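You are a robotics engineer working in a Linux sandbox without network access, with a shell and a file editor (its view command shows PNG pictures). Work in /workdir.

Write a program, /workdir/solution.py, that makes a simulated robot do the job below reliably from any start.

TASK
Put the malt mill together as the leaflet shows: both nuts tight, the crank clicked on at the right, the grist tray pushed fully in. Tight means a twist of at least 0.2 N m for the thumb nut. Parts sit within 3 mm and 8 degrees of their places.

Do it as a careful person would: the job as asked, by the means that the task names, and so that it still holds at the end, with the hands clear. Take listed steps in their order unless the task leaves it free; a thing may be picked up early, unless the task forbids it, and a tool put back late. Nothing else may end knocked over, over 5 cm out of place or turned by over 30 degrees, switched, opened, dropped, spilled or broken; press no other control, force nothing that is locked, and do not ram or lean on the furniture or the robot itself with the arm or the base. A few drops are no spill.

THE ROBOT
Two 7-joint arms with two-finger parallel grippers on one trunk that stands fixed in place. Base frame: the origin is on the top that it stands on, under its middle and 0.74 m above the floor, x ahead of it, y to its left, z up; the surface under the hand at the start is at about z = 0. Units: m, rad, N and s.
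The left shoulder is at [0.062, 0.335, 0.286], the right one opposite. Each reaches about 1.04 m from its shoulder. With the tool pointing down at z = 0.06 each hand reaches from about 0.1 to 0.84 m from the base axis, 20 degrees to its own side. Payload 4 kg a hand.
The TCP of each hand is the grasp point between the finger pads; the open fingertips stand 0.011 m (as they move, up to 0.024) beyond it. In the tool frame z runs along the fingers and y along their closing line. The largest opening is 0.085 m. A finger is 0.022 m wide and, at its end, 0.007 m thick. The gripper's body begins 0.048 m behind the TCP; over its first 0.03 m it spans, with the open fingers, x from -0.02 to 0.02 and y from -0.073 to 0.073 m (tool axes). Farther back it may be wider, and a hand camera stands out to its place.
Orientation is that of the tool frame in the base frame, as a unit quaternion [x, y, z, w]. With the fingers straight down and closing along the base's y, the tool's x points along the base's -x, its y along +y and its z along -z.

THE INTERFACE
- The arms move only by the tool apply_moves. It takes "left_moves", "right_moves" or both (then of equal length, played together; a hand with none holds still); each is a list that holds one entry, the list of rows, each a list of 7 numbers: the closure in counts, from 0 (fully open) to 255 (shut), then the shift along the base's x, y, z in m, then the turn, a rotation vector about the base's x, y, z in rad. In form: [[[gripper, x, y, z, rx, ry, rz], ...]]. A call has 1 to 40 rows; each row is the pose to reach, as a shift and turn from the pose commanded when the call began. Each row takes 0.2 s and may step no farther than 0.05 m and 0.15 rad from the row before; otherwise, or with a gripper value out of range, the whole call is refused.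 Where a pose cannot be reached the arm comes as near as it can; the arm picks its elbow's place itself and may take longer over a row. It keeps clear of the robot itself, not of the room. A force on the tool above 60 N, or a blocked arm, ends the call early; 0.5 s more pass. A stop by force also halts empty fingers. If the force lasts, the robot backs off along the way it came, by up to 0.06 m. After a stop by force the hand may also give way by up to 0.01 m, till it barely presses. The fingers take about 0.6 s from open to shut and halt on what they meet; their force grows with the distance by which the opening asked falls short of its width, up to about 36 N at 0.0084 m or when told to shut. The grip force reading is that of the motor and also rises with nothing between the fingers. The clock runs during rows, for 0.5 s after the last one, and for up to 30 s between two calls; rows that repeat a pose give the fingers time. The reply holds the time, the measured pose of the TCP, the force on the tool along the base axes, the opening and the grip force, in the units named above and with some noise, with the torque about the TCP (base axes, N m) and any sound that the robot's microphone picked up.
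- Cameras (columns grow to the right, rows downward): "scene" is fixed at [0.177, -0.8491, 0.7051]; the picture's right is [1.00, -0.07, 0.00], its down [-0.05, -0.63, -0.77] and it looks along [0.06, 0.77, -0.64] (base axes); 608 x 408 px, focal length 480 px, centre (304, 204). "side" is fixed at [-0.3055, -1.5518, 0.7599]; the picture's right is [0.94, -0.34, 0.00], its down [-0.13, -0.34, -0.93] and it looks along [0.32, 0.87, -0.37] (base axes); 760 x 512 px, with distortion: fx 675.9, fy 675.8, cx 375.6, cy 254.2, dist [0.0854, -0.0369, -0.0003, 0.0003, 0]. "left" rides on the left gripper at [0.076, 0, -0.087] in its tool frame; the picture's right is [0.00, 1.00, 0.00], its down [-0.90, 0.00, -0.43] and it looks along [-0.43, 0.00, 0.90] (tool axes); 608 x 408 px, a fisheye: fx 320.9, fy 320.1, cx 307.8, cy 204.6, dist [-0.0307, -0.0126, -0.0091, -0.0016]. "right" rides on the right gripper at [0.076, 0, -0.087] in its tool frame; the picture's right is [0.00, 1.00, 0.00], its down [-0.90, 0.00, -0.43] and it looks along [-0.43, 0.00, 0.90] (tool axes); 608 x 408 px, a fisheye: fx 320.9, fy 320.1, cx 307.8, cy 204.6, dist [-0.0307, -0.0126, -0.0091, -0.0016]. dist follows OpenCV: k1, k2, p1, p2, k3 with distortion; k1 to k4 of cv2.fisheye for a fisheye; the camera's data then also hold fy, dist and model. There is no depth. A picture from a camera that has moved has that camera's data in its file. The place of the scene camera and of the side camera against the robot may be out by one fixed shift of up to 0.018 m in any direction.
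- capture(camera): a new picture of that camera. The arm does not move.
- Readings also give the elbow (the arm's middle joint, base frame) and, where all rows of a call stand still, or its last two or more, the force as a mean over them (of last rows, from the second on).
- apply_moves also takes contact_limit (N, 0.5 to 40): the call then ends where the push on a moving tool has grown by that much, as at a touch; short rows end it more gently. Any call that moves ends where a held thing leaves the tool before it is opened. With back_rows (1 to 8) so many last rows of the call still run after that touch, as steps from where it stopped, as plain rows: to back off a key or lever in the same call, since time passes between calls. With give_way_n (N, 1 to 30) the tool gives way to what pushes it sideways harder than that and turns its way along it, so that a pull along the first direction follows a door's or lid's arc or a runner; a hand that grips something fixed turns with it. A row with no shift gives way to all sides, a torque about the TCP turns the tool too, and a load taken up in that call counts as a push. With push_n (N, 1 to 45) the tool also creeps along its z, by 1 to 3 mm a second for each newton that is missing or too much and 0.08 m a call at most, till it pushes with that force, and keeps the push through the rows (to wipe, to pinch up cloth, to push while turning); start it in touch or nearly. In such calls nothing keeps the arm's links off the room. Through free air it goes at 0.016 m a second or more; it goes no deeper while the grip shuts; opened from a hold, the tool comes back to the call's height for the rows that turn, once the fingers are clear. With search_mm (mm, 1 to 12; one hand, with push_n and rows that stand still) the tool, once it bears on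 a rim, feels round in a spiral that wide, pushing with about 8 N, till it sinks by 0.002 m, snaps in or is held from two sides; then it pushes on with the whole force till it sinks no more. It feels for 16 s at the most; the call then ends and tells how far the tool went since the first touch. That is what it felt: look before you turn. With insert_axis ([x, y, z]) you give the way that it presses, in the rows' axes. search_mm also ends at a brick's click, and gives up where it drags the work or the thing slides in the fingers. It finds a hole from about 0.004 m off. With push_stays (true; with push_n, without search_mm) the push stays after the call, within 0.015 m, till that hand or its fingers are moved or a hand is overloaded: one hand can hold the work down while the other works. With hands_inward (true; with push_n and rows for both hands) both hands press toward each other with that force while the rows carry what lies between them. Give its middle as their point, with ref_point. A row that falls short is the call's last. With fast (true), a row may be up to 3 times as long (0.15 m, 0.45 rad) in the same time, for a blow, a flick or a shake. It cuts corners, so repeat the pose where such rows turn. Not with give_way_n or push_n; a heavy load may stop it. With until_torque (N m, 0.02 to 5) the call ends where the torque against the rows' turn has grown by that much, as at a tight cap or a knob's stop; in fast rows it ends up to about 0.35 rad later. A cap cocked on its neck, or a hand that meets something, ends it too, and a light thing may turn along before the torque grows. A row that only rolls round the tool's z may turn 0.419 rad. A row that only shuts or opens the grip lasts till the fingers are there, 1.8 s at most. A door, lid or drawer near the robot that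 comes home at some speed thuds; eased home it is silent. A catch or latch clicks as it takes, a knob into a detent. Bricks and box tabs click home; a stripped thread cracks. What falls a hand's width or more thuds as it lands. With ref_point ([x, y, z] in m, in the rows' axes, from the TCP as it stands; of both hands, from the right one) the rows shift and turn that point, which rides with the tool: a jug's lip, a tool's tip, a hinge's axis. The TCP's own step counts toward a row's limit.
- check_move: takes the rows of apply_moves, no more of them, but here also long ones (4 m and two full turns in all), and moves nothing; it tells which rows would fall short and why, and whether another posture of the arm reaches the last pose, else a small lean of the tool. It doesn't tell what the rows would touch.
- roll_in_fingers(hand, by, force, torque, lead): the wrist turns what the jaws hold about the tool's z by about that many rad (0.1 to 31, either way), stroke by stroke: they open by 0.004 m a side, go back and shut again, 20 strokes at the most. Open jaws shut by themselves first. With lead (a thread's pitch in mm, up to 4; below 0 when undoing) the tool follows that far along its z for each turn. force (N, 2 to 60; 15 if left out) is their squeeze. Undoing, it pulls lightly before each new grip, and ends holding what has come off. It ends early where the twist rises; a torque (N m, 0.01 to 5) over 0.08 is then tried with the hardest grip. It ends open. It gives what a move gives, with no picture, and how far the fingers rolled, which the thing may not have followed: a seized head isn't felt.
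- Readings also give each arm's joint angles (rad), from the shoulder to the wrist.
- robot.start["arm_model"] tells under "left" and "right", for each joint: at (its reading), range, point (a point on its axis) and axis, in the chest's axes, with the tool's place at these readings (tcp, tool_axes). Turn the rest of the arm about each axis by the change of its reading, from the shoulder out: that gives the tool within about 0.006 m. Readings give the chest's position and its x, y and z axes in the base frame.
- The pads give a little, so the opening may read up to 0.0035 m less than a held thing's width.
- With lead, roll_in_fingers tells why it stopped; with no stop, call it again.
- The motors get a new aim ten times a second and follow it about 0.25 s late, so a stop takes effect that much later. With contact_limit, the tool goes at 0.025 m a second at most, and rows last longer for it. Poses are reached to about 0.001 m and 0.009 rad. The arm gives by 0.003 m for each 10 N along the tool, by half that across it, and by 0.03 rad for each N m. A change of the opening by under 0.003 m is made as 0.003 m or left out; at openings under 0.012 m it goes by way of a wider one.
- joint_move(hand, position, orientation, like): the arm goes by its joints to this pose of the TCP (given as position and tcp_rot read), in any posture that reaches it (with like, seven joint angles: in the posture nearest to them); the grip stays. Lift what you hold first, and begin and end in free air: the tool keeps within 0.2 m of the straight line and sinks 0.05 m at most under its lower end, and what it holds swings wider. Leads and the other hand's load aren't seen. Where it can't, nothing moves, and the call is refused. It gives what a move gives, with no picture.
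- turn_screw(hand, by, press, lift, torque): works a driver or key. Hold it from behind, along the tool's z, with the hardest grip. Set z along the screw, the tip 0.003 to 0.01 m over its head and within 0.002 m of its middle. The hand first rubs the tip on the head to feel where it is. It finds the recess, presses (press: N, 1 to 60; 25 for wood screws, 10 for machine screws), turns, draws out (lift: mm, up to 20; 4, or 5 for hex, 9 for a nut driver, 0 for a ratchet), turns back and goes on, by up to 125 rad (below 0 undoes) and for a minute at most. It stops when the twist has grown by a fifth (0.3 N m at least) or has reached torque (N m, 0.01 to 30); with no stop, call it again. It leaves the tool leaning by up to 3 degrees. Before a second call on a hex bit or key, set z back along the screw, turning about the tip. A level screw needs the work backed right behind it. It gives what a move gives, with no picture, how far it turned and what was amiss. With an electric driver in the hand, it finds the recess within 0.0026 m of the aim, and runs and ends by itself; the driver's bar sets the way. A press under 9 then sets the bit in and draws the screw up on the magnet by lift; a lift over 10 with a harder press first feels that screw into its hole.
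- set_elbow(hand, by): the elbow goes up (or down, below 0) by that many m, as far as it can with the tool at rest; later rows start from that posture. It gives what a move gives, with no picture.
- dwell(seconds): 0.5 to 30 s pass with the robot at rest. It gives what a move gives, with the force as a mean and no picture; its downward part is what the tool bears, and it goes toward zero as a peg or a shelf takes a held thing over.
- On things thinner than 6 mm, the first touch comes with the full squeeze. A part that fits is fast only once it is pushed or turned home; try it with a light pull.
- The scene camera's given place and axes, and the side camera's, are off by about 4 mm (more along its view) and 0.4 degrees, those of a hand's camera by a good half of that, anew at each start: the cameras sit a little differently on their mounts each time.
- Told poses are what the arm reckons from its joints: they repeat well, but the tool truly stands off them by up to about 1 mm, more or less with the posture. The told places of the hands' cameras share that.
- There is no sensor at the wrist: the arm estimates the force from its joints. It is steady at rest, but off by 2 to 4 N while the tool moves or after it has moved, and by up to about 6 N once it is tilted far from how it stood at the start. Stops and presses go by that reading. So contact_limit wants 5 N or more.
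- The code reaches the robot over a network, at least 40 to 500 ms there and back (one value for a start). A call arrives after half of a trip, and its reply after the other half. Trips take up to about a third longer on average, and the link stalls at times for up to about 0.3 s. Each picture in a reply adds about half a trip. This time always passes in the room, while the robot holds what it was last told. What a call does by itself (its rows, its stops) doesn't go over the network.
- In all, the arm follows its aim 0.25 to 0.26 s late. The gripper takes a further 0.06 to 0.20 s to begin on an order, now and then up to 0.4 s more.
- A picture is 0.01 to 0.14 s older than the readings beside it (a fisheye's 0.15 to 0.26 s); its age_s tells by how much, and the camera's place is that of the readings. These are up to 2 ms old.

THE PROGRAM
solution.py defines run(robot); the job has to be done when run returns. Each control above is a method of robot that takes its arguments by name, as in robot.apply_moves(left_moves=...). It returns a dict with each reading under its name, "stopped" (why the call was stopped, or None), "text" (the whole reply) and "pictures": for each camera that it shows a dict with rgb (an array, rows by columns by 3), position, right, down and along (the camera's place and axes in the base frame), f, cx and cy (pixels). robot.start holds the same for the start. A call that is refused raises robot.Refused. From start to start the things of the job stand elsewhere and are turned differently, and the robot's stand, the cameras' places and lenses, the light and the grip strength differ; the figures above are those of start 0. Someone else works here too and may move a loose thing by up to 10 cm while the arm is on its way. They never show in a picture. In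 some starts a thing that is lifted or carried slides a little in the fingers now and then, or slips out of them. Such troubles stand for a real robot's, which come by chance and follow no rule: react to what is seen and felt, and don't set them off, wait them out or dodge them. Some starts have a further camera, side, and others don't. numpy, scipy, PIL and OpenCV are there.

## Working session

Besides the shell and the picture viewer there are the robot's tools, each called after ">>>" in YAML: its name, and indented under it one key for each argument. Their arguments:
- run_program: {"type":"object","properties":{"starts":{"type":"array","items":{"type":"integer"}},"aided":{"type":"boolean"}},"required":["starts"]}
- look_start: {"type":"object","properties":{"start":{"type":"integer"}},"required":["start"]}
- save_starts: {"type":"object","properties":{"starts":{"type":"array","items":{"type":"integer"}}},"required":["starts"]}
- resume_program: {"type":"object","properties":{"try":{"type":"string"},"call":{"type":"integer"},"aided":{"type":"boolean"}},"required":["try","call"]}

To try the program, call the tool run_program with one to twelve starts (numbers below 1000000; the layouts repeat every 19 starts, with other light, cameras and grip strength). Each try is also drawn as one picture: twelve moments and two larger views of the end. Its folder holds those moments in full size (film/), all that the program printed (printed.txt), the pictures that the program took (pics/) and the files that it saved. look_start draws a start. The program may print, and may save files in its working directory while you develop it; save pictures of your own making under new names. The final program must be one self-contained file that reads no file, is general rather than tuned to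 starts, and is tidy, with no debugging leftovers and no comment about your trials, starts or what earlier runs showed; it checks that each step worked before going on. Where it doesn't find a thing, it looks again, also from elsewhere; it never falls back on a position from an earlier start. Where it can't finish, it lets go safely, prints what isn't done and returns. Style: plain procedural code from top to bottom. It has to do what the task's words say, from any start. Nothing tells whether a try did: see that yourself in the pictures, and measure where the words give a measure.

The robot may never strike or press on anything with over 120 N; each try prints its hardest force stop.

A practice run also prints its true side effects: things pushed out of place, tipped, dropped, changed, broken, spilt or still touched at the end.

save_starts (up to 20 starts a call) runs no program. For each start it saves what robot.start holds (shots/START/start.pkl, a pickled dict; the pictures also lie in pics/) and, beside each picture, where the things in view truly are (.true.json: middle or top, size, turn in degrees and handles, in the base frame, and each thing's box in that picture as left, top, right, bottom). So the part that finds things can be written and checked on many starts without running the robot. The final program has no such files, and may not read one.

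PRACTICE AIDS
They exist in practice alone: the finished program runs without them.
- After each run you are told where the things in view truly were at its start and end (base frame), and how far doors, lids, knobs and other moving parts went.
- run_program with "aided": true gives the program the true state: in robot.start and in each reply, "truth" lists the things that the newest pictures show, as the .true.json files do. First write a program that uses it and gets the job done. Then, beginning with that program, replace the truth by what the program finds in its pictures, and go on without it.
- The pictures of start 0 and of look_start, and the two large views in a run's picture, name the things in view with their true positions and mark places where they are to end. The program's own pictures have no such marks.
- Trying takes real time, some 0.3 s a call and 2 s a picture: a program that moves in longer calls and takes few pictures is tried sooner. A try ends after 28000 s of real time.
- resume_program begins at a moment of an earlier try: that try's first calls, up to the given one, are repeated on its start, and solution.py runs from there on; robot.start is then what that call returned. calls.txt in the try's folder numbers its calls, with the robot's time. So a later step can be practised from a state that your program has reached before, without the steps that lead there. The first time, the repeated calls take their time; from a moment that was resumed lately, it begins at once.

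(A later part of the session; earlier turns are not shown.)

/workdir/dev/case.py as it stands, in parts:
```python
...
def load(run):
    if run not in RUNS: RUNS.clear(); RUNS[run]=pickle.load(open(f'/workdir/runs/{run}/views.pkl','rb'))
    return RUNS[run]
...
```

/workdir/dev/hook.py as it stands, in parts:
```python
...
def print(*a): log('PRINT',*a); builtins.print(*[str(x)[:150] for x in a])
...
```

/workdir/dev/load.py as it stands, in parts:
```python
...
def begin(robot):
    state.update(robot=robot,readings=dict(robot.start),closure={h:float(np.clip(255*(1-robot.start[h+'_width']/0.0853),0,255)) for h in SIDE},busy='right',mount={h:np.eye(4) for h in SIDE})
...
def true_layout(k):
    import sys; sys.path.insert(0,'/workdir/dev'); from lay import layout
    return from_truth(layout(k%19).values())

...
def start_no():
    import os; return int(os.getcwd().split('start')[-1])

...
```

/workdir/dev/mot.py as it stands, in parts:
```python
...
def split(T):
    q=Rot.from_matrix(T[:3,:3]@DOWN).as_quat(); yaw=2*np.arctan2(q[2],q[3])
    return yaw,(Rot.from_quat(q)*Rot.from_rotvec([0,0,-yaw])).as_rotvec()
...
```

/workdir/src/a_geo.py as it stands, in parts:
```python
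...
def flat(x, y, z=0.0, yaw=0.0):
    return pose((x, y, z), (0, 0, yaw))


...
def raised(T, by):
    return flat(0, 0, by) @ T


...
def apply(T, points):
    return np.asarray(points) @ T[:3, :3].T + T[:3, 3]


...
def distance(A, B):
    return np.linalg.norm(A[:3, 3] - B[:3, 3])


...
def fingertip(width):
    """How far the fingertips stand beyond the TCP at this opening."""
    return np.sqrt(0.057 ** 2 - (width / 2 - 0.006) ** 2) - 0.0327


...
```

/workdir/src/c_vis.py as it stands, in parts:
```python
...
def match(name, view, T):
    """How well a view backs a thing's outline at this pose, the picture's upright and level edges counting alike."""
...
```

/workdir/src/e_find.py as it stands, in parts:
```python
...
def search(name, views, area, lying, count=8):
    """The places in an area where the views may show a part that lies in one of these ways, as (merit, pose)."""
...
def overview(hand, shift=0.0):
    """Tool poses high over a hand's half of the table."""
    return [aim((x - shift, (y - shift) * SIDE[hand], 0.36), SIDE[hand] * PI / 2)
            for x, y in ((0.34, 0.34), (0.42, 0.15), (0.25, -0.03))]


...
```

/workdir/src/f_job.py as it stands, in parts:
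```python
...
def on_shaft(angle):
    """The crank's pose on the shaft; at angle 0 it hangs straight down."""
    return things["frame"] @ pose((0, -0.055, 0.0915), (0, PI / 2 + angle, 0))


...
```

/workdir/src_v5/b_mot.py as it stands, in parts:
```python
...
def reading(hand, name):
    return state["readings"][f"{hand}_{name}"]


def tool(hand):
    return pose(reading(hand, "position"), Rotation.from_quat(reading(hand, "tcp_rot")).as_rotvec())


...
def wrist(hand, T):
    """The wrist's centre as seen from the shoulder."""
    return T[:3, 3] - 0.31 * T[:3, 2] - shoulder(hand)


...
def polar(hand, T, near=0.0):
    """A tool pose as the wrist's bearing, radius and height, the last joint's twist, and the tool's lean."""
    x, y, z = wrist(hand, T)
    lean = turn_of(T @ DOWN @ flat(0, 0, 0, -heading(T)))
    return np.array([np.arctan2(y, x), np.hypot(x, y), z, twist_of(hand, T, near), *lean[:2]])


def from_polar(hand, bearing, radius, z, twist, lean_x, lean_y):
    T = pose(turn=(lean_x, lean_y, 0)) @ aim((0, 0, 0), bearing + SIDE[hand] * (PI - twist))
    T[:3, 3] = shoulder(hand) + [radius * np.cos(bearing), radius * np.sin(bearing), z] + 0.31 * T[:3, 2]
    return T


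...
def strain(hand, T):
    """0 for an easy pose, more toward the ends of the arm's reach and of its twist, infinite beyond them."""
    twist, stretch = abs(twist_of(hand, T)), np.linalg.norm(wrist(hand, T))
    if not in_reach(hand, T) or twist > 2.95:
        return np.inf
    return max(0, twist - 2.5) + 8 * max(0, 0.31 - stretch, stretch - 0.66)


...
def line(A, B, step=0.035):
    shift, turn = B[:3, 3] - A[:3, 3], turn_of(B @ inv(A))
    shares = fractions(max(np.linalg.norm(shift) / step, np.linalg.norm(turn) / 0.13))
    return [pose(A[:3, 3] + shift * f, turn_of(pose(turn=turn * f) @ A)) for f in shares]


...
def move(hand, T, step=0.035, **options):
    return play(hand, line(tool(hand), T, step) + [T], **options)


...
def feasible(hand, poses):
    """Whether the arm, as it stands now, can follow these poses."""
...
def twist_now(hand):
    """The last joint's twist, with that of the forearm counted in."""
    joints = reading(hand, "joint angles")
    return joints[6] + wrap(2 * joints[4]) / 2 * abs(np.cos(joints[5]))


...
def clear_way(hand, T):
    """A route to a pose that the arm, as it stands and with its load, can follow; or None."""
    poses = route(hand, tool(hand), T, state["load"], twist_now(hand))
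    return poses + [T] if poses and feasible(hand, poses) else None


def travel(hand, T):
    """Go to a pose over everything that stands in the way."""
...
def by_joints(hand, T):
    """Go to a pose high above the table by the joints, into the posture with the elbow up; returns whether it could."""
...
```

>>> run_program:
  starts: [174,175,176,177,178,179,180,181,182,183,184,185]
  aided: false

```text
start 174: the program ran to its end; ended at 957 s after 422 calls; force stops 0; side effects: none; picture: runs/036_start174/film.png
truly, at the start (base frame, m): fluted roller middle [0.446, -0.191, 0.023], turned 180.0 degrees; crush plate middle [0.265, -0.06, 0.032], turned -90.0 degrees; bearing cap middle [0.238, 0.262, 0.006], turned 134.0 degrees; bearing cap middle [0.37, 0.183, 0.006], turned -63.0 degrees; hopper middle [0.154, 0.153, 0.042], turned 96.0 degrees; finger guard middle [0.343, 0.421, 0.014], turned -50.0 degrees; grist tray middle [0.359, -0.278, 0.02], turned 9.0 degrees; thumb nut middle [0.454, 0.288, 0.007], turned 103.0 degrees; thumb nut middle [0.395, 0.26, 0.007], turned 33.0 degrees; crank middle [0.183, -0.058, 0.011], turned -34.0 degrees; leaflet middle [0.601, 0.015, 0.133], turned -91.0 degrees; drilled pipe middle [0.392, -0.394, 0.017], turned -90.0 degrees
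truly, at the end (base frame, m): fluted roller middle [0.397, 0.06, 0.092], turned 180.0 degrees; crush plate middle [0.418, 0.07, 0.096], turned 90.0 degrees; bearing cap middle [0.397, 0.03, 0.104], turned 90.0 degrees; bearing cap middle [0.397, 0.109, 0.104], turned 90.0 degrees; hopper middle [0.418, 0.07, 0.152], turned 90.0 degrees; finger guard middle [0.419, 0.071, 0.188], turned -90.0 degrees; grist tray middle [0.385, 0.071, 0.024], turned -90.0 degrees; thumb nut middle [0.376, 0.03, 0.117], turned -158.0 degrees; thumb nut middle [0.376, 0.11, 0.117], turned -33.0 degrees; crank middle [0.398, -0.017, 0.062], turned 0.0 degrees; stop end middle [0.27, -0.495, 0.019], turned -90.0 degrees; stop end middle [0.27, -0.445, 0.019], turned -90.0 degrees; drilled pipe middle [0.392, -0.494, 0.017], turned -90.0 degrees; four-way tee middle [0.431, -0.67, 0.022], turned -90.0 degrees; stop end middle [0.27, -0.395, 0.019], turned -90.0 degrees; drilled pipe middle [0.392, -0.444, 0.017], turned -90.0 degrees
nut 1: the fingers did not close on it as they should
The mill is put together.

start 175: the program ran to its end; ended at 1267 s after 552 calls; force stops 0; side effects: none; picture: runs/036_start175/film.png
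truly, at the start (base frame, m): fluted roller middle [0.446, -0.191, 0.023], turned 180.0 degrees; crush plate middle [0.265, -0.06, 0.032], turned -90.0 degrees; bearing cap middle [0.558, 0.366, 0.006], turned -8.0 degrees; bearing cap middle [0.36, -0.038, 0.006], turned 75.0 degrees; hopper middle [0.309, 0.163, 0.042], turned -170.0 degrees; finger guard middle [0.186, 0.432, 0.014], turned -76.0 degrees; grist tray middle [0.119, -0.121, 0.02], turned -175.0 degrees; thumb nut middle [0.215, 0.259, 0.007], turned -90.0 degrees; thumb nut middle [0.157, 0.159, 0.007], turned -87.0 degrees; crank middle [0.34, -0.164, 0.011], turned -22.0 degrees; leaflet middle [0.628, -0.009, 0.133], turned -88.0 degrees
truly, at the end (base frame, m): fluted roller middle [0.397, 0.06, 0.092], turned 180.0 degrees; crush plate middle [0.418, 0.07, 0.096], turned 90.0 degrees; bearing cap middle [0.397, 0.029, 0.104], turned -90.0 degrees; bearing cap middle [0.397, 0.109, 0.104], turned 90.0 degrees; hopper middle [0.417, 0.07, 0.152], turned -90.0 degrees; finger guard middle [0.418, 0.069, 0.188], turned -90.0 degrees; grist tray middle [0.385, 0.069, 0.024], turned -90.0 degrees; thumb nut middle [0.376, 0.11, 0.117], turned -133.0 degrees; thumb nut middle [0.376, 0.03, 0.117], turned 19.0 degrees; crank middle [0.396, -0.017, 0.062], turned 180.0 degrees; stop end middle [0.27, -0.495, 0.019], turned -90.0 degrees; stop end middle [0.27, -0.445, 0.019], turned -90.0 degrees; drilled pipe middle [0.392, -0.494, 0.017], turned -90.0 degrees; four-way tee middle [0.431, -0.67, 0.022], turned -90.0 degrees; stop end middle [0.27, -0.395, 0.019], turned -90.0 degrees; drilled pipe middle [0.392, -0.444, 0.017], turned -90.0 degrees
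tray: it does not go in
tray: it does not go in
The mill is put together.

start 176: the program ran to its end; ended at 985 s after 477 calls; force stops 0; side effects: none; picture: runs/036_start176/film.png
truly, at the start (base frame, m): fluted roller middle [0.446, -0.191, 0.023], turned 180.0 degrees; crush plate middle [0.265, -0.06, 0.032], turned -90.0 degrees; bearing cap middle [0.252, 0.063, 0.006], turned -64.0 degrees; bearing cap middle [0.309, 0.143, 0.006], turned 145.0 degrees; hopper middle [0.424, 0.394, 0.042], turned 118.0 degrees; finger guard middle [0.189, 0.316, 0.014], turned -46.0 degrees; grist tray middle [0.251, -0.206, 0.02], turned 106.0 degrees; thumb nut middle [0.303, 0.245, 0.007], turned 168.0 degrees; thumb nut middle [0.454, 0.174, 0.007], turned 70.0 degrees; crank middle [0.396, -0.046, 0.011], turned 8.0 degrees; leaflet middle [0.614, 0.127, 0.133], turned -90.0 degrees; drilled pipe middle [0.392, -0.394, 0.017], turned -90.0 degrees
truly, at the end (base frame, m): fluted roller middle [0.397, 0.06, 0.092], turned 180.0 degrees; crush plate middle [0.418, 0.07, 0.096], turned 90.0 degrees; bearing cap middle [0.397, 0.11, 0.104], turned 90.0 degrees; bearing cap middle [0.397, 0.03, 0.104], turned 90.0 degrees; hopper middle [0.419, 0.07, 0.152], turned -90.0 degrees; finger guard middle [0.418, 0.07, 0.188], turned -90.0 degrees; grist tray middle [0.385, 0.069, 0.024], turned -90.0 degrees; thumb nut middle [0.376, 0.11, 0.117], turned -88.0 degrees; thumb nut middle [0.376, 0.03, 0.117], turned 26.0 degrees; crank middle [0.396, -0.017, 0.062], turned 180.0 degrees; stop end middle [0.27, -0.495, 0.019], turned -90.0 degrees; stop end middle [0.27, -0.445, 0.019], turned -90.0 degrees; drilled pipe middle [0.392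, -0.494, 0.017], turned -90.0 degrees; four-way tee middle [0.431, -0.67, 0.022], turned -90.0 degrees; stop end middle [0.27, -0.395, 0.019], turned -90.0 degrees; drilled pipe middle [0.392, -0.444, 0.017], turned -90.0 degrees
crank: the fingers did not close on it as they should
tray: the fingers met something on their way down
The mill is put together.

start 177: the program ran to its end; ended at 1006 s after 403 calls; force stops 0; side effects: none; picture: runs/036_start177/film.png
truly, at the start (base frame, m): fluted roller middle [0.446, -0.241, 0.023], turned 180.0 degrees; crush plate middle [0.265, -0.11, 0.032], turned -90.0 degrees; bearing cap middle [0.391, -0.129, 0.006], turned -102.0 degrees; bearing cap middle [0.147, 0.088, 0.006], turned 159.0 degrees; hopper middle [0.41, 0.218, 0.042], turned -73.0 degrees; finger guard middle [0.408, 0.375, 0.014], turned -80.0 degrees; grist tray middle [0.359, -0.335, 0.02], turned -15.0 degrees; thumb nut middle [0.311, 0.152, 0.007], turned -134.0 degrees; thumb nut middle [0.302, 0.07, 0.007], turned 68.0 degrees; crank middle [0.241, -0.231, 0.011], turned 1.0 degrees; leaflet middle [0.626, -0.03, 0.133], turned -93.0 degrees; drilled pipe middle [0.392, -0.444, 0.017], turned -90.0 degrees; stop end middle [0.27, -0.445, 0.019], turned -90.0 degrees; drilled pipe middle [0.392, -0.494, 0.017], turned -90.0 degrees
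truly, at the end (base frame, m): fluted roller middle [0.397, 0.01, 0.092], turned 180.0 degrees; crush plate middle [0.418, 0.02, 0.096], turned -90.0 degrees; bearing cap middle [0.397, -0.021, 0.104], turned -90.0 degrees; bearing cap middle [0.397, 0.06, 0.104], turned -90.0 degrees; hopper middle [0.418, 0.02, 0.152], turned -90.0 degrees; finger guard middle [0.418, 0.019, 0.188], turned -90.0 degrees; grist tray middle [0.385, 0.02, 0.024], turned -90.0 degrees; thumb nut middle [0.376, -0.02, 0.117], turned -178.0 degrees; thumb nut middle [0.376, 0.06, 0.117], turned 23.0 degrees; crank middle [0.399, -0.067, 0.062], turned 0.0 degrees; stop end middle [0.27, -0.545, 0.019], turned -90.0 degrees; stop end middle [0.27, -0.495, 0.019], turned -90.0 degrees; drilled pipe middle [0.392, -0.544, 0.017], turned -90.0 degrees; stop end middle [0.27, -0.445, 0.019], turned -90.0 degrees; drilled pipe middle [0.392, -0.494, 0.017], turned -90.0 degrees; drilled pipe middle [0.392, -0.444, 0.017], turned -90.0 degrees
The mill is put together.

start 178: the program ran to its end; ended at 931 s after 392 calls; force stops 0; side effects: none; picture: runs/036_start178/film.png
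truly, at the start (base frame, m): fluted roller middle [0.396, -0.241, 0.023], turned 180.0 degrees; crush plate middle [0.215, -0.11, 0.032], turned -90.0 degrees; bearing cap middle [0.161, 0.303, 0.006], turned -96.0 degrees; bearing cap middle [0.271, 0.142, 0.006], turned -166.0 degrees; hopper middle [0.491, 0.362, 0.042], turned -39.0 degrees; finger guard middle [0.159, 0.027, 0.014], turned -111.0 degrees; grist tray middle [0.174, -0.34, 0.02], turned -175.0 degrees; thumb nut middle [0.415, 0.131, 0.007], turned 142.0 degrees; thumb nut middle [0.339, 0.145, 0.007], turned -142.0 degrees; crank middle [0.313, -0.105, 0.011], turned 36.0 degrees; leaflet middle [0.578, 0.016, 0.133], turned -89.0 degrees; drilled pipe middle [0.342, -0.444, 0.017], turned -90.0 degrees
truly, at the end (base frame, m): fluted roller middle [0.347, 0.01, 0.092], turned -180.0 degrees; crush plate middle [0.368, 0.02, 0.096], turned -90.0 degrees; bearing cap middle [0.347, -0.02, 0.104], turned -90.0 degrees; bearing cap middle [0.347, 0.06, 0.104], turned -90.0 degrees; hopper middle [0.368, 0.02, 0.152], turned 90.0 degrees; finger guard middle [0.368, 0.02, 0.188], turned -90.0 degrees; grist tray middle [0.335, 0.019, 0.024], turned -89.0 degrees; thumb nut middle [0.326, 0.06, 0.117], turned 87.0 degrees; thumb nut middle [0.326, -0.02, 0.117], turned 30.0 degrees; crank middle [0.346, -0.067, 0.062], turned 180.0 degrees; stop end middle [0.22, -0.545, 0.019], turned -90.0 degrees; drilled pipe middle [0.342, -0.544, 0.017], turned -90.0 degrees; stop end middle [0.22, -0.495, 0.019], turned -90.0 degrees; drilled pipe middle [0.342, -0.494, 0.017], turned -90.0 degrees; stop end middle [0.22, -0.445, 0.019], turned -90.0 degrees; four-way tee middle [0.382, -0.72, 0.022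], turned -90.0 degrees
The mill is put together.

start 179: the program ran to its end; ended at 845 s after 429 calls; force stops 0; side effects: none; picture: runs/036_start179/film.png
truly, at the start (base frame, m): fluted roller middle [0.346, -0.241, 0.023], turned 180.0 degrees; crush plate middle [0.165, -0.11, 0.032], turned -90.0 degrees; bearing cap middle [0.131, 0.016, 0.006], turned 71.0 degrees; bearing cap middle [0.263, -0.11, 0.006], turned 95.0 degrees; hopper middle [0.285, 0.32, 0.042], turned -179.0 degrees; finger guard middle [0.315, 0.213, 0.014], turned 175.0 degrees; grist tray middle [0.281, -0.366, 0.02], turned -92.0 degrees; thumb nut middle [0.191, 0.164, 0.007], turned 42.0 degrees; thumb nut middle [0.16, 0.078, 0.007], turned -142.0 degrees; crank middle [0.245, -0.218, 0.011], turned -21.0 degrees; leaflet middle [0.514, 0.001, 0.133], turned -91.0 degrees; drilled pipe middle [0.292, -0.444, 0.017], turned -90.0 degrees; drilled pipe middle [0.292, -0.494, 0.017], turned -90.0 degrees
truly, at the end (base frame, m): fluted roller middle [0.297, 0.01, 0.092], turned 180.0 degrees; crush plate middle [0.318, 0.02, 0.096], turned -90.0 degrees; bearing cap middle [0.297, 0.06, 0.104], turned 90.0 degrees; bearing cap middle [0.297, -0.02, 0.104], turned 91.0 degrees; hopper middle [0.318, 0.02, 0.152], turned -90.0 degrees; finger guard middle [0.318, 0.02, 0.188], turned -90.0 degrees; grist tray middle [0.285, 0.019, 0.024], turned -89.0 degrees; thumb nut middle [0.276, -0.02, 0.117], turned -8.0 degrees; thumb nut middle [0.276, 0.06, 0.117], turned 172.0 degrees; crank middle [0.298, -0.067, 0.062], turned 0.0 degrees; drilled pipe middle [0.292, -0.544, 0.017], turned -90.0 degrees; stop end middle [0.17, -0.545, 0.019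], turned -90.0 degrees; drilled pipe middle [0.292, -0.494, 0.017], turned -90.0 degrees; stop end middle [0.17, -0.495, 0.019], turned -90.0 degrees; four-way tee middle [0.331, -0.72, 0.022], turned -90.0 degrees; drilled pipe middle [0.292, -0.444, 0.017], turned -90.0 degrees
crank: row 1 steps farther than a row can; nothing moved
crank: row 1 steps farther than a row can; nothing moved
crank: row 1 steps farther than a row can; nothing moved
The mill is put together.

start 180: the program ran to its end; ended at 786 s after 376 calls; force stops 0; side effects: none; picture: runs/036_start180/film.png
truly, at the start (base frame, m): fluted roller middle [0.446, -0.291, 0.023], turned 180.0 degrees; crush plate middle [0.265, -0.16, 0.032], turned -90.0 degrees; bearing cap middle [0.235, -0.083, 0.006], turned 97.0 degrees; bearing cap middle [0.27, 0.027, 0.006], turned 140.0 degrees; hopper middle [0.535, 0.266, 0.042], turned 122.0 degrees; finger guard middle [0.302, 0.311, 0.014], turned -65.0 degrees; grist tray middle [0.179, -0.356, 0.02], turned 148.0 degrees; thumb nut middle [0.271, 0.14, 0.007], turned 53.0 degrees; thumb nut middle [0.364, 0.093, 0.007], turned 84.0 degrees; crank middle [0.339, -0.22, 0.011], turned -12.0 degrees; leaflet middle [0.608, -0.089, 0.133], turned -86.0 degrees; drilled pipe middle [0.392, -0.494, 0.017], turned -90.0 degrees; drilled pipe middle [0.392, -0.544, 0.017], turned -90.0 degrees; stop end middle [0.27, -0.495, 0.019], turned -90.0 degrees
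truly, at the end (base frame, m): fluted roller middle [0.397, -0.04, 0.092], turned 180.0 degrees; crush plate middle [0.418, -0.03, 0.096], turned -90.0 degrees; bearing cap middle [0.397, 0.009, 0.104], turned 90.0 degrees; bearing cap middle [0.397, -0.07, 0.104], turned -90.0 degrees; hopper middle [0.418, -0.03, 0.152], turned -90.0 degrees; finger guard middle [0.418, -0.03, 0.188], turned -90.0 degrees; grist tray middle [0.385, -0.031, 0.024], turned -89.0 degrees; thumb nut middle [0.376, -0.07, 0.117], turned 10.0 degrees; thumb nut middle [0.376, 0.01, 0.117], turned 40.0 degrees; crank middle [0.396, -0.117, 0.062], turned 179.0 degrees; stop end middle [0.27, -0.595, 0.019], turned -90.0 degrees; stop end middle [0.27, -0.545, 0.019], turned -90.0 degrees; stop end middle [0.27, -0.495, 0.019], turned -90.0 degrees; drilled pipe middle [0.392, -0.594, 0.017], turned -90.0 degrees; drilled pipe middle [0.392, -0.544, 0.017], turned -90.0 degrees; drilled pipe middle [0.392, -0.494, 0.017], turned -90.0 degrees
The mill is put together.

start 181: the program ran to its end; ended at 1051 s after 458 calls; force stops 0; side effects: none; picture: runs/036_start181/film.png
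truly, at the start (base frame, m): fluted roller middle [0.396, -0.341, 0.023], turned 180.0 degrees; crush plate middle [0.215, -0.21, 0.032], turned -90.0 degrees; bearing cap middle [0.234, 0.322, 0.006], turned -8.0 degrees; bearing cap middle [0.284, -0.031, 0.006], turned 163.0 degrees; hopper middle [0.362, 0.167, 0.042], turned -106.0 degrees; finger guard middle [0.187, 0.09, 0.014], turned -93.0 degrees; grist tray middle [0.525, -0.379, 0.02], turned 172.0 degrees; thumb nut middle [0.403, 0.023, 0.007], turned 149.0 degrees; thumb nut middle [0.207, -0.079, 0.007], turned -155.0 degrees; crank middle [0.286, -0.314, 0.011], turned -39.0 degrees; leaflet middle [0.563, -0.045, 0.133], turned -95.0 degrees; drilled pipe middle [0.342, -0.544, 0.017], turned -90.0 degrees
truly, at the end (base frame, m): fluted roller middle [0.347, -0.09, 0.092], turned 180.0 degrees; crush plate middle [0.368, -0.081, 0.096], turned -90.0 degrees; bearing cap middle [0.347, -0.04, 0.104], turned 90.0 degrees; bearing cap middle [0.347, -0.12, 0.104], turned 90.0 degrees; hopper middle [0.368, -0.08, 0.152], turned -90.0 degrees; finger guard middle [0.368, -0.08, 0.188], turned -90.0 degrees; grist tray middle [0.335, -0.081, 0.024], turned -90.0 degrees; thumb nut middle [0.326, -0.12, 0.117], turned 104.0 degrees; thumb nut middle [0.326, -0.04, 0.117], turned 159.0 degrees; crank middle [0.347, -0.167, 0.062], turned 0.0 degrees; stop end middle [0.22, -0.595, 0.019], turned -90.0 degrees; stop end middle [0.22, -0.645, 0.019], turned -90.0 degrees; stop end middle [0.22, -0.545, 0.019], turned -90.0 degrees; drilled pipe middle [0.342, -0.594, 0.017], turned -90.0 degrees; drilled pipe middle [0.342, -0.644, 0.017], turned -90.0 degrees; drilled pipe middle [0.342, -0.544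, 0.017], turned -90.0 degrees
cap 2: it slipped out of the fingers
The mill is put together.

start 182: the program ran to its end; ended at 851 s after 391 calls; force stops 0; side effects: none; picture: runs/036_start182/film.png
truly, at the start (base frame, m): fluted roller middle [0.446, -0.291, 0.023], turned 180.0 degrees; crush plate middle [0.265, -0.16, 0.032], turned -90.0 degrees; bearing cap middle [0.266, -0.073, 0.006], turned 22.0 degrees; bearing cap middle [0.269, 0.329, 0.006], turned 95.0 degrees; hopper middle [0.544, 0.323, 0.042], turned -121.0 degrees; finger guard middle [0.298, 0.159, 0.014], turned -79.0 degrees; grist tray middle [0.328, -0.327, 0.02], turned 90.0 degrees; thumb nut middle [0.145, 0.135, 0.007], turned -45.0 degrees; thumb nut middle [0.144, -0.012, 0.007], turned 174.0 degrees; crank middle [0.355, -0.144, 0.011], turned 20.0 degrees; drilled pipe middle [0.392, -0.494, 0.017], turned -90.0 degrees; drilled pipe middle [0.392, -0.544, 0.017], turned -90.0 degrees; leaflet middle [0.613, -0.055, 0.133], turned -91.0 degrees; drilled pipe middle [0.392, -0.594, 0.017], turned -90.0 degrees; stop end middle [0.27, -0.495, 0.019], turned -90.0 degrees; stop end middle [0.27, -0.545, 0.019], turned -90.0 degrees
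truly, at the end (base frame, m): fluted roller middle [0.397, -0.04, 0.092], turned 180.0 degrees; crush plate middle [0.418, -0.031, 0.096], turned -90.0 degrees; bearing cap middle [0.397, 0.01, 0.104], turned 91.0 degrees; bearing cap middle [0.396, -0.071, 0.104], turned -90.0 degrees; hopper middle [0.418, -0.03, 0.152], turned 90.0 degrees; finger guard middle [0.418, -0.03, 0.188], turned -90.0 degrees; grist tray middle [0.385, -0.03, 0.024], turned -90.0 degrees; thumb nut middle [0.376, -0.07, 0.117], turned 126.0 degrees; thumb nut middle [0.376, 0.01, 0.117], turned 128.0 degrees; crank middle [0.396, -0.117, 0.062], turned 180.0 degrees; stop end middle [0.27, -0.595, 0.019], turned -90.0 degrees; stop end middle [0.27, -0.545, 0.019], turned -90.0 degrees; stop end middle [0.27, -0.495, 0.019], turned -90.0 degrees; drilled pipe middle [0.392, -0.594, 0.017], turned -90.0 degrees; drilled pipe middle [0.392, -0.544, 0.017], turned -90.0 degrees; drilled pipe middle [0.392, -0.494, 0.017], turned -90.0 degrees
The mill is put together.

start 183: the program ran to its end; ended at 887 s after 396 calls; force stops 0; side effects: none; picture: runs/036_start183/film.png
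truly, at the start (base frame, m): fluted roller middle [0.396, -0.241, 0.023], turned 180.0 degrees; crush plate middle [0.215, -0.11, 0.032], turned -90.0 degrees; bearing cap middle [0.084, 0.175, 0.006], turned -137.0 degrees; bearing cap middle [0.241, 0.038, 0.006], turned -96.0 degrees; hopper middle [0.443, 0.32, 0.042], turned 137.0 degrees; finger guard middle [0.284, 0.382, 0.014], turned -176.0 degrees; grist tray middle [0.301, -0.335, 0.02], turned 85.0 degrees; thumb nut middle [0.263, 0.225, 0.007], turned 105.0 degrees; thumb nut middle [0.394, 0.167, 0.007], turned -13.0 degrees; crank middle [0.224, -0.226, 0.011], turned -16.0 degrees; leaflet middle [0.557, -0.045, 0.133], turned -89.0 degrees
truly, at the end (base frame, m): fluted roller middle [0.347, 0.01, 0.092], turned 180.0 degrees; crush plate middle [0.368, 0.019, 0.096], turned -90.0 degrees; bearing cap middle [0.347, 0.06, 0.104], turned -90.0 degrees; bearing cap middle [0.346, -0.02, 0.104], turned -90.0 degrees; hopper middle [0.368, 0.019, 0.152], turned 90.0 degrees; finger guard middle [0.368, 0.019, 0.188], turned 90.0 degrees; grist tray middle [0.334, 0.021, 0.024], turned -91.0 degrees; thumb nut middle [0.326, 0.06, 0.117], turned 63.0 degrees; thumb nut middle [0.326, -0.02, 0.117], turned -55.0 degrees; crank middle [0.347, -0.067, 0.062], turned 177.0 degrees; stop end middle [0.22, -0.545, 0.019], turned -90.0 degrees; drilled pipe middle [0.342, -0.544, 0.017], turned -90.0 degrees; stop end middle [0.22, -0.495, 0.019], turned -90.0 degrees; drilled pipe middle [0.342, -0.494, 0.017], turned -90.0 degrees; stop end middle [0.22, -0.445, 0.019], turned -90.0 degrees; drilled pipe middle [0.342, -0.444, 0.017], turned -90.0 degrees
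The mill is put together.

start 184: the program ran to its end; ended at 965 s after 375 calls; force stops 0; side effects: none; picture: runs/036_start184/film.png
truly, at the start (base frame, m): fluted roller middle [0.446, -0.291, 0.023], turned 180.0 degrees; crush plate middle [0.265, -0.16, 0.032], turned -90.0 degrees; bearing cap middle [0.293, 0.076, 0.006], turned 155.0 degrees; bearing cap middle [0.143, -0.015, 0.006], turned -150.0 degrees; hopper middle [0.433, 0.32, 0.042], turned 111.0 degrees; finger guard middle [0.165, 0.217, 0.014], turned 165.0 degrees; grist tray middle [0.321, -0.404, 0.02], turned -175.0 degrees; thumb nut middle [0.325, 0.166, 0.007], turned -10.0 degrees; thumb nut middle [0.43, 0.098, 0.007], turned 105.0 degrees; crank middle [0.233, -0.274, 0.011], turned 31.0 degrees; leaflet middle [0.622, 0.036, 0.133], turned -88.0 degrees; drilled pipe middle [0.392, -0.494, 0.017], turned -90.0 degrees; drilled pipe middle [0.392, -0.544, 0.017], turned -90.0 degrees; stop end middle [0.27, -0.495, 0.019], turned -90.0 degrees; drilled pipe middle [0.392, -0.594, 0.017], turned -90.0 degrees; stop end middle [0.27, -0.545, 0.019], turned -90.0 degrees
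truly, at the end (base frame, m): fluted roller middle [0.397, -0.04, 0.092], turned 180.0 degrees; crush plate middle [0.418, -0.03, 0.096], turned -90.0 degrees; bearing cap middle [0.397, 0.01, 0.104], turned -90.0 degrees; bearing cap middle [0.397, -0.07, 0.104], turned 90.0 degrees; hopper middle [0.418, -0.03, 0.152], turned -90.0 degrees; finger guard middle [0.419, -0.031, 0.188], turned 90.0 degrees; grist tray middle [0.385, -0.03, 0.024], turned -90.0 degrees; thumb nut middle [0.376, -0.07, 0.117], turned -56.0 degrees; thumb nut middle [0.376, 0.01, 0.117], turned 60.0 degrees; crank middle [0.396, -0.117, 0.062], turned 180.0 degrees; stop end middle [0.27, -0.595, 0.019], turned -90.0 degrees; stop end middle [0.27, -0.545, 0.019], turned -90.0 degrees; stop end middle [0.27, -0.495, 0.019], turned -90.0 degrees; drilled pipe middle [0.392, -0.594, 0.017], turned -90.0 degrees; drilled pipe middle [0.392, -0.544, 0.017], turned -90.0 degrees; drilled pipe middle [0.392, -0.494, 0.017], turned -90.0 degrees
The mill is put together.

start 185: the program ran to its end; ended at 891 s after 383 calls; force stops 0; side effects: none; picture: runs/036_start185/film.png
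truly, at the start (base frame, m): fluted roller middle [0.446, -0.191, 0.023], turned 180.0 degrees; crush plate middle [0.265, -0.06, 0.032], turned -90.0 degrees; bearing cap middle [0.275, 0.093, 0.006], turned 23.0 degrees; bearing cap middle [0.443, -0.067, 0.006], turned -149.0 degrees; hopper middle [0.544, 0.43, 0.042], turned 8.0 degrees; finger guard middle [0.118, 0.158, 0.014], turned -162.0 degrees; grist tray middle [0.247, -0.301, 0.02], turned 147.0 degrees; thumb nut middle [0.321, 0.282, 0.007], turned 83.0 degrees; thumb nut middle [0.347, 0.209, 0.007], turned -58.0 degrees; crank middle [0.324, -0.162, 0.011], turned 17.0 degrees; leaflet middle [0.626, 0.052, 0.133], turned -92.0 degrees; drilled pipe middle [0.392, -0.394, 0.017], turned -90.0 degrees
truly, at the end (base frame, m): fluted roller middle [0.397, 0.06, 0.092], turned 180.0 degrees; crush plate middle [0.418, 0.069, 0.096], turned 90.0 degrees; bearing cap middle [0.397, 0.03, 0.104], turned 89.0 degrees; bearing cap middle [0.398, 0.11, 0.104], turned 90.0 degrees; hopper middle [0.417, 0.07, 0.152], turned -90.0 degrees; finger guard middle [0.417, 0.071, 0.188], turned 90.0 degrees; grist tray middle [0.386, 0.069, 0.024], turned -90.0 degrees; thumb nut middle [0.376, 0.03, 0.117], turned 41.0 degrees; thumb nut middle [0.376, 0.11, 0.117], turned -100.0 degrees; crank middle [0.396, -0.017, 0.062], turned 180.0 degrees; stop end middle [0.27, -0.495, 0.019], turned -90.0 degrees; stop end middle [0.27, -0.445, 0.019], turned -90.0 degrees; drilled pipe middle [0.392, -0.494, 0.017], turned -90.0 degrees; four-way tee middle [0.431, -0.67, 0.022], turned -90.0 degrees; stop end middle [0.27, -0.395, 0.019], turned -90.0 degrees; drilled pipe middle [0.392, -0.444, 0.017], turned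 -90.0 degrees
The mill is put together.
```

```bash
cd /workdir; echo == 179; awk '/persist.*let_hang/{f=1} /persist.*slide_in/{f=0} f' runs/036_start179/log.txt | grep -v "fit crank" | cut -c1-260; grep -A12 "EXC" runs/036_start179/log.txt | head -30; echo == 176;  grep -B6 -A8 "PRINT tray" runs/036_start176/log.txt | cut -c1-220
```

```text
== 179
persist t652.1 let_hang crank
    apply t666.8 r p(288.6,-138.2,69.5) F[-0.9, -0.5, 0.3] w45.1 q[-0.5  0.8 -0.9  2.5 -0.7 -0.1 -1.1] {} 
PRINT crank: row 1 steps farther than a row can; nothing moved
  free_hand t667.9
    apply t678.5 r p(287.0,-138.0,68.9) F[0.7, -0.9, -0.5] w45.1 q[-0.5  0.8 -1.   2.5 -1.1 -0.1 -0.7] {} 
PRINT crank: row 1 steps farther than a row can; nothing moved
  free_hand t679.7
    apply t702.3 r p(287.9,-138.0,68.8) F[0.5, -2.1, -0.3] w44.9 q[-0.5  0.8 -0.9  2.5 -0.6 -0.  -1.2] {} 
PRINT crank: row 1 steps farther than a row can; nothing moved
  free_hand t703.3
    apply t727.6 r p(287.3,-134.5,66.7) F[0.6, -0.8, 0.2] w45.1 q[-0.5  0.8 -1.   2.5 -1.  -0.1 -0.8] {} 
    apply t732.3 r p(299.8,-90.6,48.4) F[0.2, -0.7, 0.1] w22.3 q[-0.4  0.9 -1.   2.5 -0.9 -0.3 -1. ] {} 
== 176
persist t810.8 slide_in tray
  take t810.8 tray
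  choose tray of 1 cpu 3.5 checks 2 ('left', 'lean', 0, 0, 'to', '(370.6,69.1,10.0)', 0)
  pick t819.7 tray left cost 0.0 w8
    fit tray v[55] b0.50 d(0.1,-3.6,0.0) r(0.0,0.0,0.5) at(237.5,-211.2,0.0)
    apply t839.9 l p(293.6,-196.2,63.8) F[-2.5, -2.1, -1.6] w27.5 q[ 1.   0.9 -0.3  1.3  0.3  1.  -1.7] {} touch
PRINT tray: the fingers met something on their way down
  free_hand t839.9
  find_again t842.6 tray
    suspects [56, 57, 58, 59, 60, 61] ['(245,-208,20)', '(398,69,154)', '(249,-189,57)', '(377,68,20)']
    closely [62, 63, 64] (245,-208,20) 0.47 ('(250,-206,20)', 0) cpu 8
    truth []
  take t897.8 tray
  choose tray of 1 cpu 2.7 checks 2 ('left', 'lean', 0, 0, 'to', '(370.6,69.1,10.0)', 0)
  pick t914.2 tray left cost 0.0 w8
```

```bash
cd /workdir; awk '/persist.*slide_in/{f=1} f' runs/036_start175/log.txt | grep -v "fit frame" | sed -E 's/q\[[^]]*\]//' | cut -c1-230 | head -90
```

```text
persist t788.6 slide_in tray
  take t788.6 tray
  choose tray of 1 cpu 1.8 checks 2 ('right', 'lean', 0, 0, 'to', '(370.3,70.7,10.0)', 0)
  pick t788.6 tray right cost 0.0 w8
    fit tray v[45] b0.51 d(0.8,-1.2,0.0) r(0.0,0.0,0.1) at(119.9,-133.1,0.0)
    apply t806.1 r p(115.0,-75.5,38.6) F[1.3, 0.3, -0.1] w27.7  {} 
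    width 0.0082 grip 27.7
  bring t808.9 right
    fit tray v[46] m0.43 d(-3.2,-0.7,1.9) r(0.2,-1.1,0.6) at(302.0,69.1,9.0)
    fit tray v[47] m0.46 d(-0.2,0.1,0.5) r(-0.1,0.2,-0.1) at(297.6,70.9,9.7)
    apply t820.8 r p(256.3,70.4,50.7) F[1.5, -0.8, -2.1] w8.2  {} touch
    apply t838.1 r p(257.1,70.2,49.3) F[-6.3, -2.1, 1.6] w8.2  {'the right tool went since the first touch': [0.0006, -0.0004, -0.0013]} 
       ['the right tool went since the first touch: [0.0006, -0.0004, -0.0013]']
  bring t839.8 right
    fit tray v[48] m0.49 d(0.4,-0.1,0.4) r(-0.2,-0.0,0.2) at(297.7,70.4,9.2)
    apply t847.5 r p(256.9,71.2,51.5) F[1.0, -0.4, -1.4] w8.2  {} touch
    apply t864.9 r p(257.7,71.5,54.2) F[-7.2, -1.2, -1.8] w8.2  {'the right tool went since the first touch': [0.0008, -0.0001, 0.0026]} 
       ['the right tool went since the first touch: [0.0008, -0.0001, 0.0026]']
  bring t866.5 right
    fit tray v[49] m0.47 d(0.4,0.2,0.3) r(0.0,-0.5,0.2) at(298.2,70.8,10.4)
    apply t874.2 r p(257.4,71.2,51.8) F[0.4, -0.7, -2.7] w8.2  {} touch
    apply t891.5 r p(257.8,71.9,49.3) F[-5.1, -1.8, -0.6] w8.2  {'the right tool went since the first touch': [0.0006, 0.0008, -0.0023]} 
       ['the right tool went since the first touch: [0.0006, 0.0008, -0.0023]']
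PRINT tray: it does not go in
  free_hand t893.2
  put_aside t893.2 right
  set_down t893.2 right
  bring t893.2 right
    fit tray v[50] m0.42 d(0.1,-0.1,-0.6) r(-0.2,-1.3,0.3) at(232.8,119.4,31.9)
    apply t903.0 r p(171.1,120.8,39.2) F[3.0, -0.6, 0.2] w8.2  {} touch
  release t903.0 right
  find_again t906.4 tray
    suspects [51, 52, 53, 54, 55, 56] ['(216,122,20)', '(377,100,20)', '(397,71,154)', '(242,114,57)']
    closely [57, 58, 59] (216,122,20) 0.53 ('(216,121,19)', 0) cpu 8
    truth []
  take t982.2 tray
  choose tray of 1 cpu 0.9 checks 2 ('right', 'lean', 0, 0, 'to', '(370.3,70.7,10.0)', 0)
  pick t982.2 tray right cost 0.0 w8
    fit tray v[60] b0.64 d(0.3,-0.4,0.0) r(0.0,0.0,-0.1) at(228.7,121.3,-1.2)
    apply t1006.3 r p(171.5,121.1,37.2) F[1.2, -0.5, -0.5] w28.1  {} 
    width 0.0082 grip 27.8
  bring t1009.3 right
    fit tray v[61] m0.42 d(-2.2,-0.8,0.7) r(0.2,-1.4,0.5) at(301.8,68.3,11.0)
    fit tray v[62] m0.43 d(-0.1,0.4,0.6) r(-0.1,0.1,0.1) at(297.4,70.9,8.6)
    apply t1021.5 r p(257.6,71.4,48.4) F[1.6, -0.8, -1.3] w8.2  {} touch
    apply t1038.8 r p(258.5,71.8,46.0) F[-5.2, -1.2, -2.5] w8.2  {'the right tool went since the first touch': [0.0005, 0.001, -0.0026]} 
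       ['the right tool went since the first touch: [0.0005, 0.001, -0.0026]']
  bring t1040.5 right
    fit tray v[63] m0.47 d(0.4,-0.2,0.2) r(0.1,-0.9,-0.1) at(298.1,70.4,10.5)
    apply t1048.0 r p(257.9,71.4,49.3) F[1.0, 0.6, -0.6] w8.2  {} touch
    apply t1065.3 r p(258.8,73.4,51.0) F[-6.9, -3.2, -2.4] w8.2  {'the right tool went since the first touch': [0.0007, 0.0023, 0.0013]} 
       ['the right tool went since the first touch: [0.0007, 0.0023, 0.0013]']
  bring t1067.0 right
    fit tray v[64] m0.44 d(0.1,-0.0,-0.0) r(-0.0,-0.5,0.5) at(298.6,70.8,10.2)
    apply t1072.4 r p(258.7,71.4,49.6) F[-0.1, -2.2, -1.3] w8.2  {} touch
    apply t1089.7 r p(259.2,72.1,47.9) F[-6.4, -1.9, -2.6] w8.2  {'the right tool went since the first touch': [0.0004, 0.0008, -0.0018]} 
       ['the right tool went since the first touch: [0.0004, 0.0008, -0.0018]']
PRINT tray: it does not go in
  free_hand t1091.4
  put_aside t1091.4 right
  set_down t1091.4 right
  bring t1091.4 right
    fit tray v[65] m0.41 d(0.3,-0.2,-0.1) r(-0.5,-1.2,0.5) at(232.8,120.1,30.7)
    apply t1101.1 r p(173.1,121.9,38.4) F[1.3, -0.2, 0.3] w8.2  {} touch
  release t1101.1 right
  find_again t1117.1 tray
    suspects [66, 67, 68, 69, 70, 71] ['(218,124,20)', '(244,116,57)', '(397,71,154)', '(440,-163,57)']
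    closely [72, 73, 74] (218,124,20) 0.53 ('(218,123,19)', 0) cpu 8
    truth []
  take t1189.5 tray
  choose tray of 1 cpu 0.8 checks 2 ('right', 'lean', 0, 0, 'to', '(370.3,70.7,10.0)', 0)
  pick t1189.5 tray right cost 0.0 w8
    fit tray v[75] b0.63 d(0.0,-0.4,0.0) r(0.0,-0.0,-0.0) at(230.4,122.6,-1.2)
    apply t1213.0 r p(173.0,121.3,37.8) F[2.1, 1.1, 1.5] w28.5  {} 
    width 0.0082 grip 28.0
  bring t1216.0 right
    fit tray v[76] m0.44 d(-2.0,-0.6,0.7) r(0.1,-1.8,0.5) at(300.6,69.2,10.8)
    apply t1224.4 r p(257.3,71.0,49.6) F[0.3, 0.6, -1.9] w8.2  {} touch
    apply t1236.7 r p(337.5,68.4,50.7) F[3.4, 0.0, -2.4] w8.2  {'the right tool went since the first touch': [0.0798, -0.0023, 0.0013]} 
       ['the right tool went since the first touch: [0.0798, -0.0023, 0.0013]']
    apply t1238.5 r p(338.1,68.2,41.0) F[1.7, -0.1, -0.6] w8.2  {} touch
  release t1238.5 right
persist t1241.6 push_home tray
    apply t1249.9 r p(312.7,70.2,39.2) F[-0.4, -0.2, 0.3] w0.0  {} touch
  check_seat t1251.8 right tray
    fit tray v[77] b0.60 d(-0.0,-3.5,-1.7) r(0.3,0.5,-0.5) at(398.2,67.3,2.3)
PRINT The mill is put together.
  free_hand t1253.5
END t 1266.9 real 1402 None
```

```bash
cd /workdir; python3 - <<'E'
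import re,glob,collections
C=collections.defaultdict(list); N=collections.Counter()
for f in sorted(glob.glob('runs/03[126]_start*/log.txt')):
    name=None
    for l in open(f):
        m=re.match(r'persist \S+ (\w+) (\w+)',l)
        if m: name=m[2]; N[name]+=m[1] in('lower_in','click_on','slide_in')
        m=re.search(r"first touch': \[(.*?)\]",l)
        if m: C[name].append((f[14:17],[round(1000*float(x),1) for x in m[1].split(',')]))
for k in N: print(k,N[k],C[k])
E
for k in 032_start160 036_start178 036_start181 032_start151; do awk '/persist.*let_hang/{f=1} /persist.*slide_in/{f=0} f' runs/$k/log.txt | grep apply | cut -c1-150|head -3; done
cat > solution.py <<'E'
exec(open('/workdir/dev/load.py').read())
def run(robot):
    things.clear(); things['trunk']=np.eye(4); things.update(true_layout(start_no()))
    begin(robot); state.update(load=None,busy=None)
    for hand in SIDE:
        bearing, radius, _, twist = polar(hand, tool(hand), twist_now(hand))[:4]
        move(hand, from_polar(hand, bearing, min(radius, 0.36), 0.42, twist, 0, 0))
    def round_handle(angle,p): return aim(apply(on_shaft(angle), (0.06, -0.045, 0.0)), PI / 2, p) @ flat(0, 0, 0.005 - fingertip(0.022))
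    before=flat(0,-0.05,0.02); lookout=raised(before@round_handle(0,0.55),0.1)
    for hand in ('right','left'):
        use(hand); by_joints(hand, raised(overview(hand)[0], 0.02))
        print(hand,'lookout',round(strain(hand,lookout),2),np.linalg.norm(wrist(hand,lookout)).round(3))
        if not clear_way(hand,lookout): print('no way'); continue
        travel(hand,lookout)
        for p in (0.55,0.3):
            A,B=before@round_handle(0.1,p),round_handle(0.1,p)
            ok=feasible(hand,line(tool(hand),A)+line(A,B)); print(' ',p,'feasible',ok,[np.linalg.norm(wrist(hand,T)).round(3) for T in (A,B)])
            if not ok: continue
            move(hand,A); move(hand,B,0.005,contact_limit=10)
            print('   short',round(distance(tool(hand),B)/MM,1),np.round(reading(hand,'joint angles'),2),[l[:200] for l in state['readings']['text'].split('\n') if not l.startswith(('left','right','chest','t:','truth'))])
            move(hand,A); move(hand,lookout)
E
```

```text
roller 36 []
plate 36 [('144', [-0.7, 2.8, -3.2]), ('144', [3.1, -9.4, -1.4]), ('144', [-0.3, 0.3, -1.6]), ('144', [0.9, -9.2, -0.4])]
cap 70 [('141', [-0.4, 2.0, -28.8]), ('145', [-0.2, -0.1, -0.1]), ('185', [-0.3, 0.3, -0.5])]
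nut 70 []
hopper 35 [('140', [0.4, -3.7, -12.1])]
guard 35 [('140', [-0.6, 1.5, -0.6]), ('141', [-1.4, -0.6, -0.6]), ('145', [-1.2, -0.2, -9.8]), ('175', [0.0, -1.5, -9.7])]
crank 35 []
tray 35 [('141', [8.0, -0.6, 3.6]), ('141', [0.1, -1.0, -0.3]), ('141', [79.7, 0.3, 4.0]), ('143', [79.7, 1.5, -0.2]), ('151', [80.3, -1.7, -0.2]), ('175', [0.6, -0.4, -1.3]), ('175', [0.8, -0.1, 2.6]), ('175', [0.6, 0.8, -2.3]), ('175', [0.5, 1.0, -2.6]), ('175', [0.7, 2.3, 1.3]), ('175', [0.4, 0.8, -1.8]), ('175', [79.8, -2.3, 1.3]), ('185', [80.4, -1.8, -1.9])]
    apply t741.5 r p(285.0,-91.1,48.7) F[-2.1, -3.0, 2.3] w45.1 q[-0.1  0.7 -0.6  2.5 -2.6  0.2  0.7] {} 
    apply t814.7 r p(340.7,-91.1,48.5) F[0.7, -2.7, 1.2] w45.3 q[-0.3  0.8 -0.8  2.4 -0.9 -0.1 -0.9] {} 
    apply t817.7 r p(349.9,-90.8,47.8) F[-0.2, -1.9, 0.4] w22.5 q[-0.3  0.8 -0.7  2.3 -0.9  0.  -0.9] {} 
    apply t832.6 r p(342.7,-90.9,47.1) F[0.1, -3.1, 0.1] w45.3 q[-0.3  0.8 -0.8  2.3 -1.  -0.  -0.8] {} 
    apply t938.3 r p(340.6,-190.1,48.8) F[0.6, -1.6, -0.6] w45.1 q[-0.4  0.7 -0.4  2.4 -1.1  0.3 -0.4] {} 
    apply t941.5 r p(347.6,-189.9,47.4) F[-1.1, -0.4, -0.7] w22.4 q[-0.4  0.7 -0.4  2.4 -1.1  0.3 -0.5] {} 
    apply t800.0 r p(338.0,-189.5,48.8) F[-1.5, 1.0, -1.6] w44.8 q[-0.2  0.6 -0.2  2.4 -1.3  0.5 -0.2] {} 
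```

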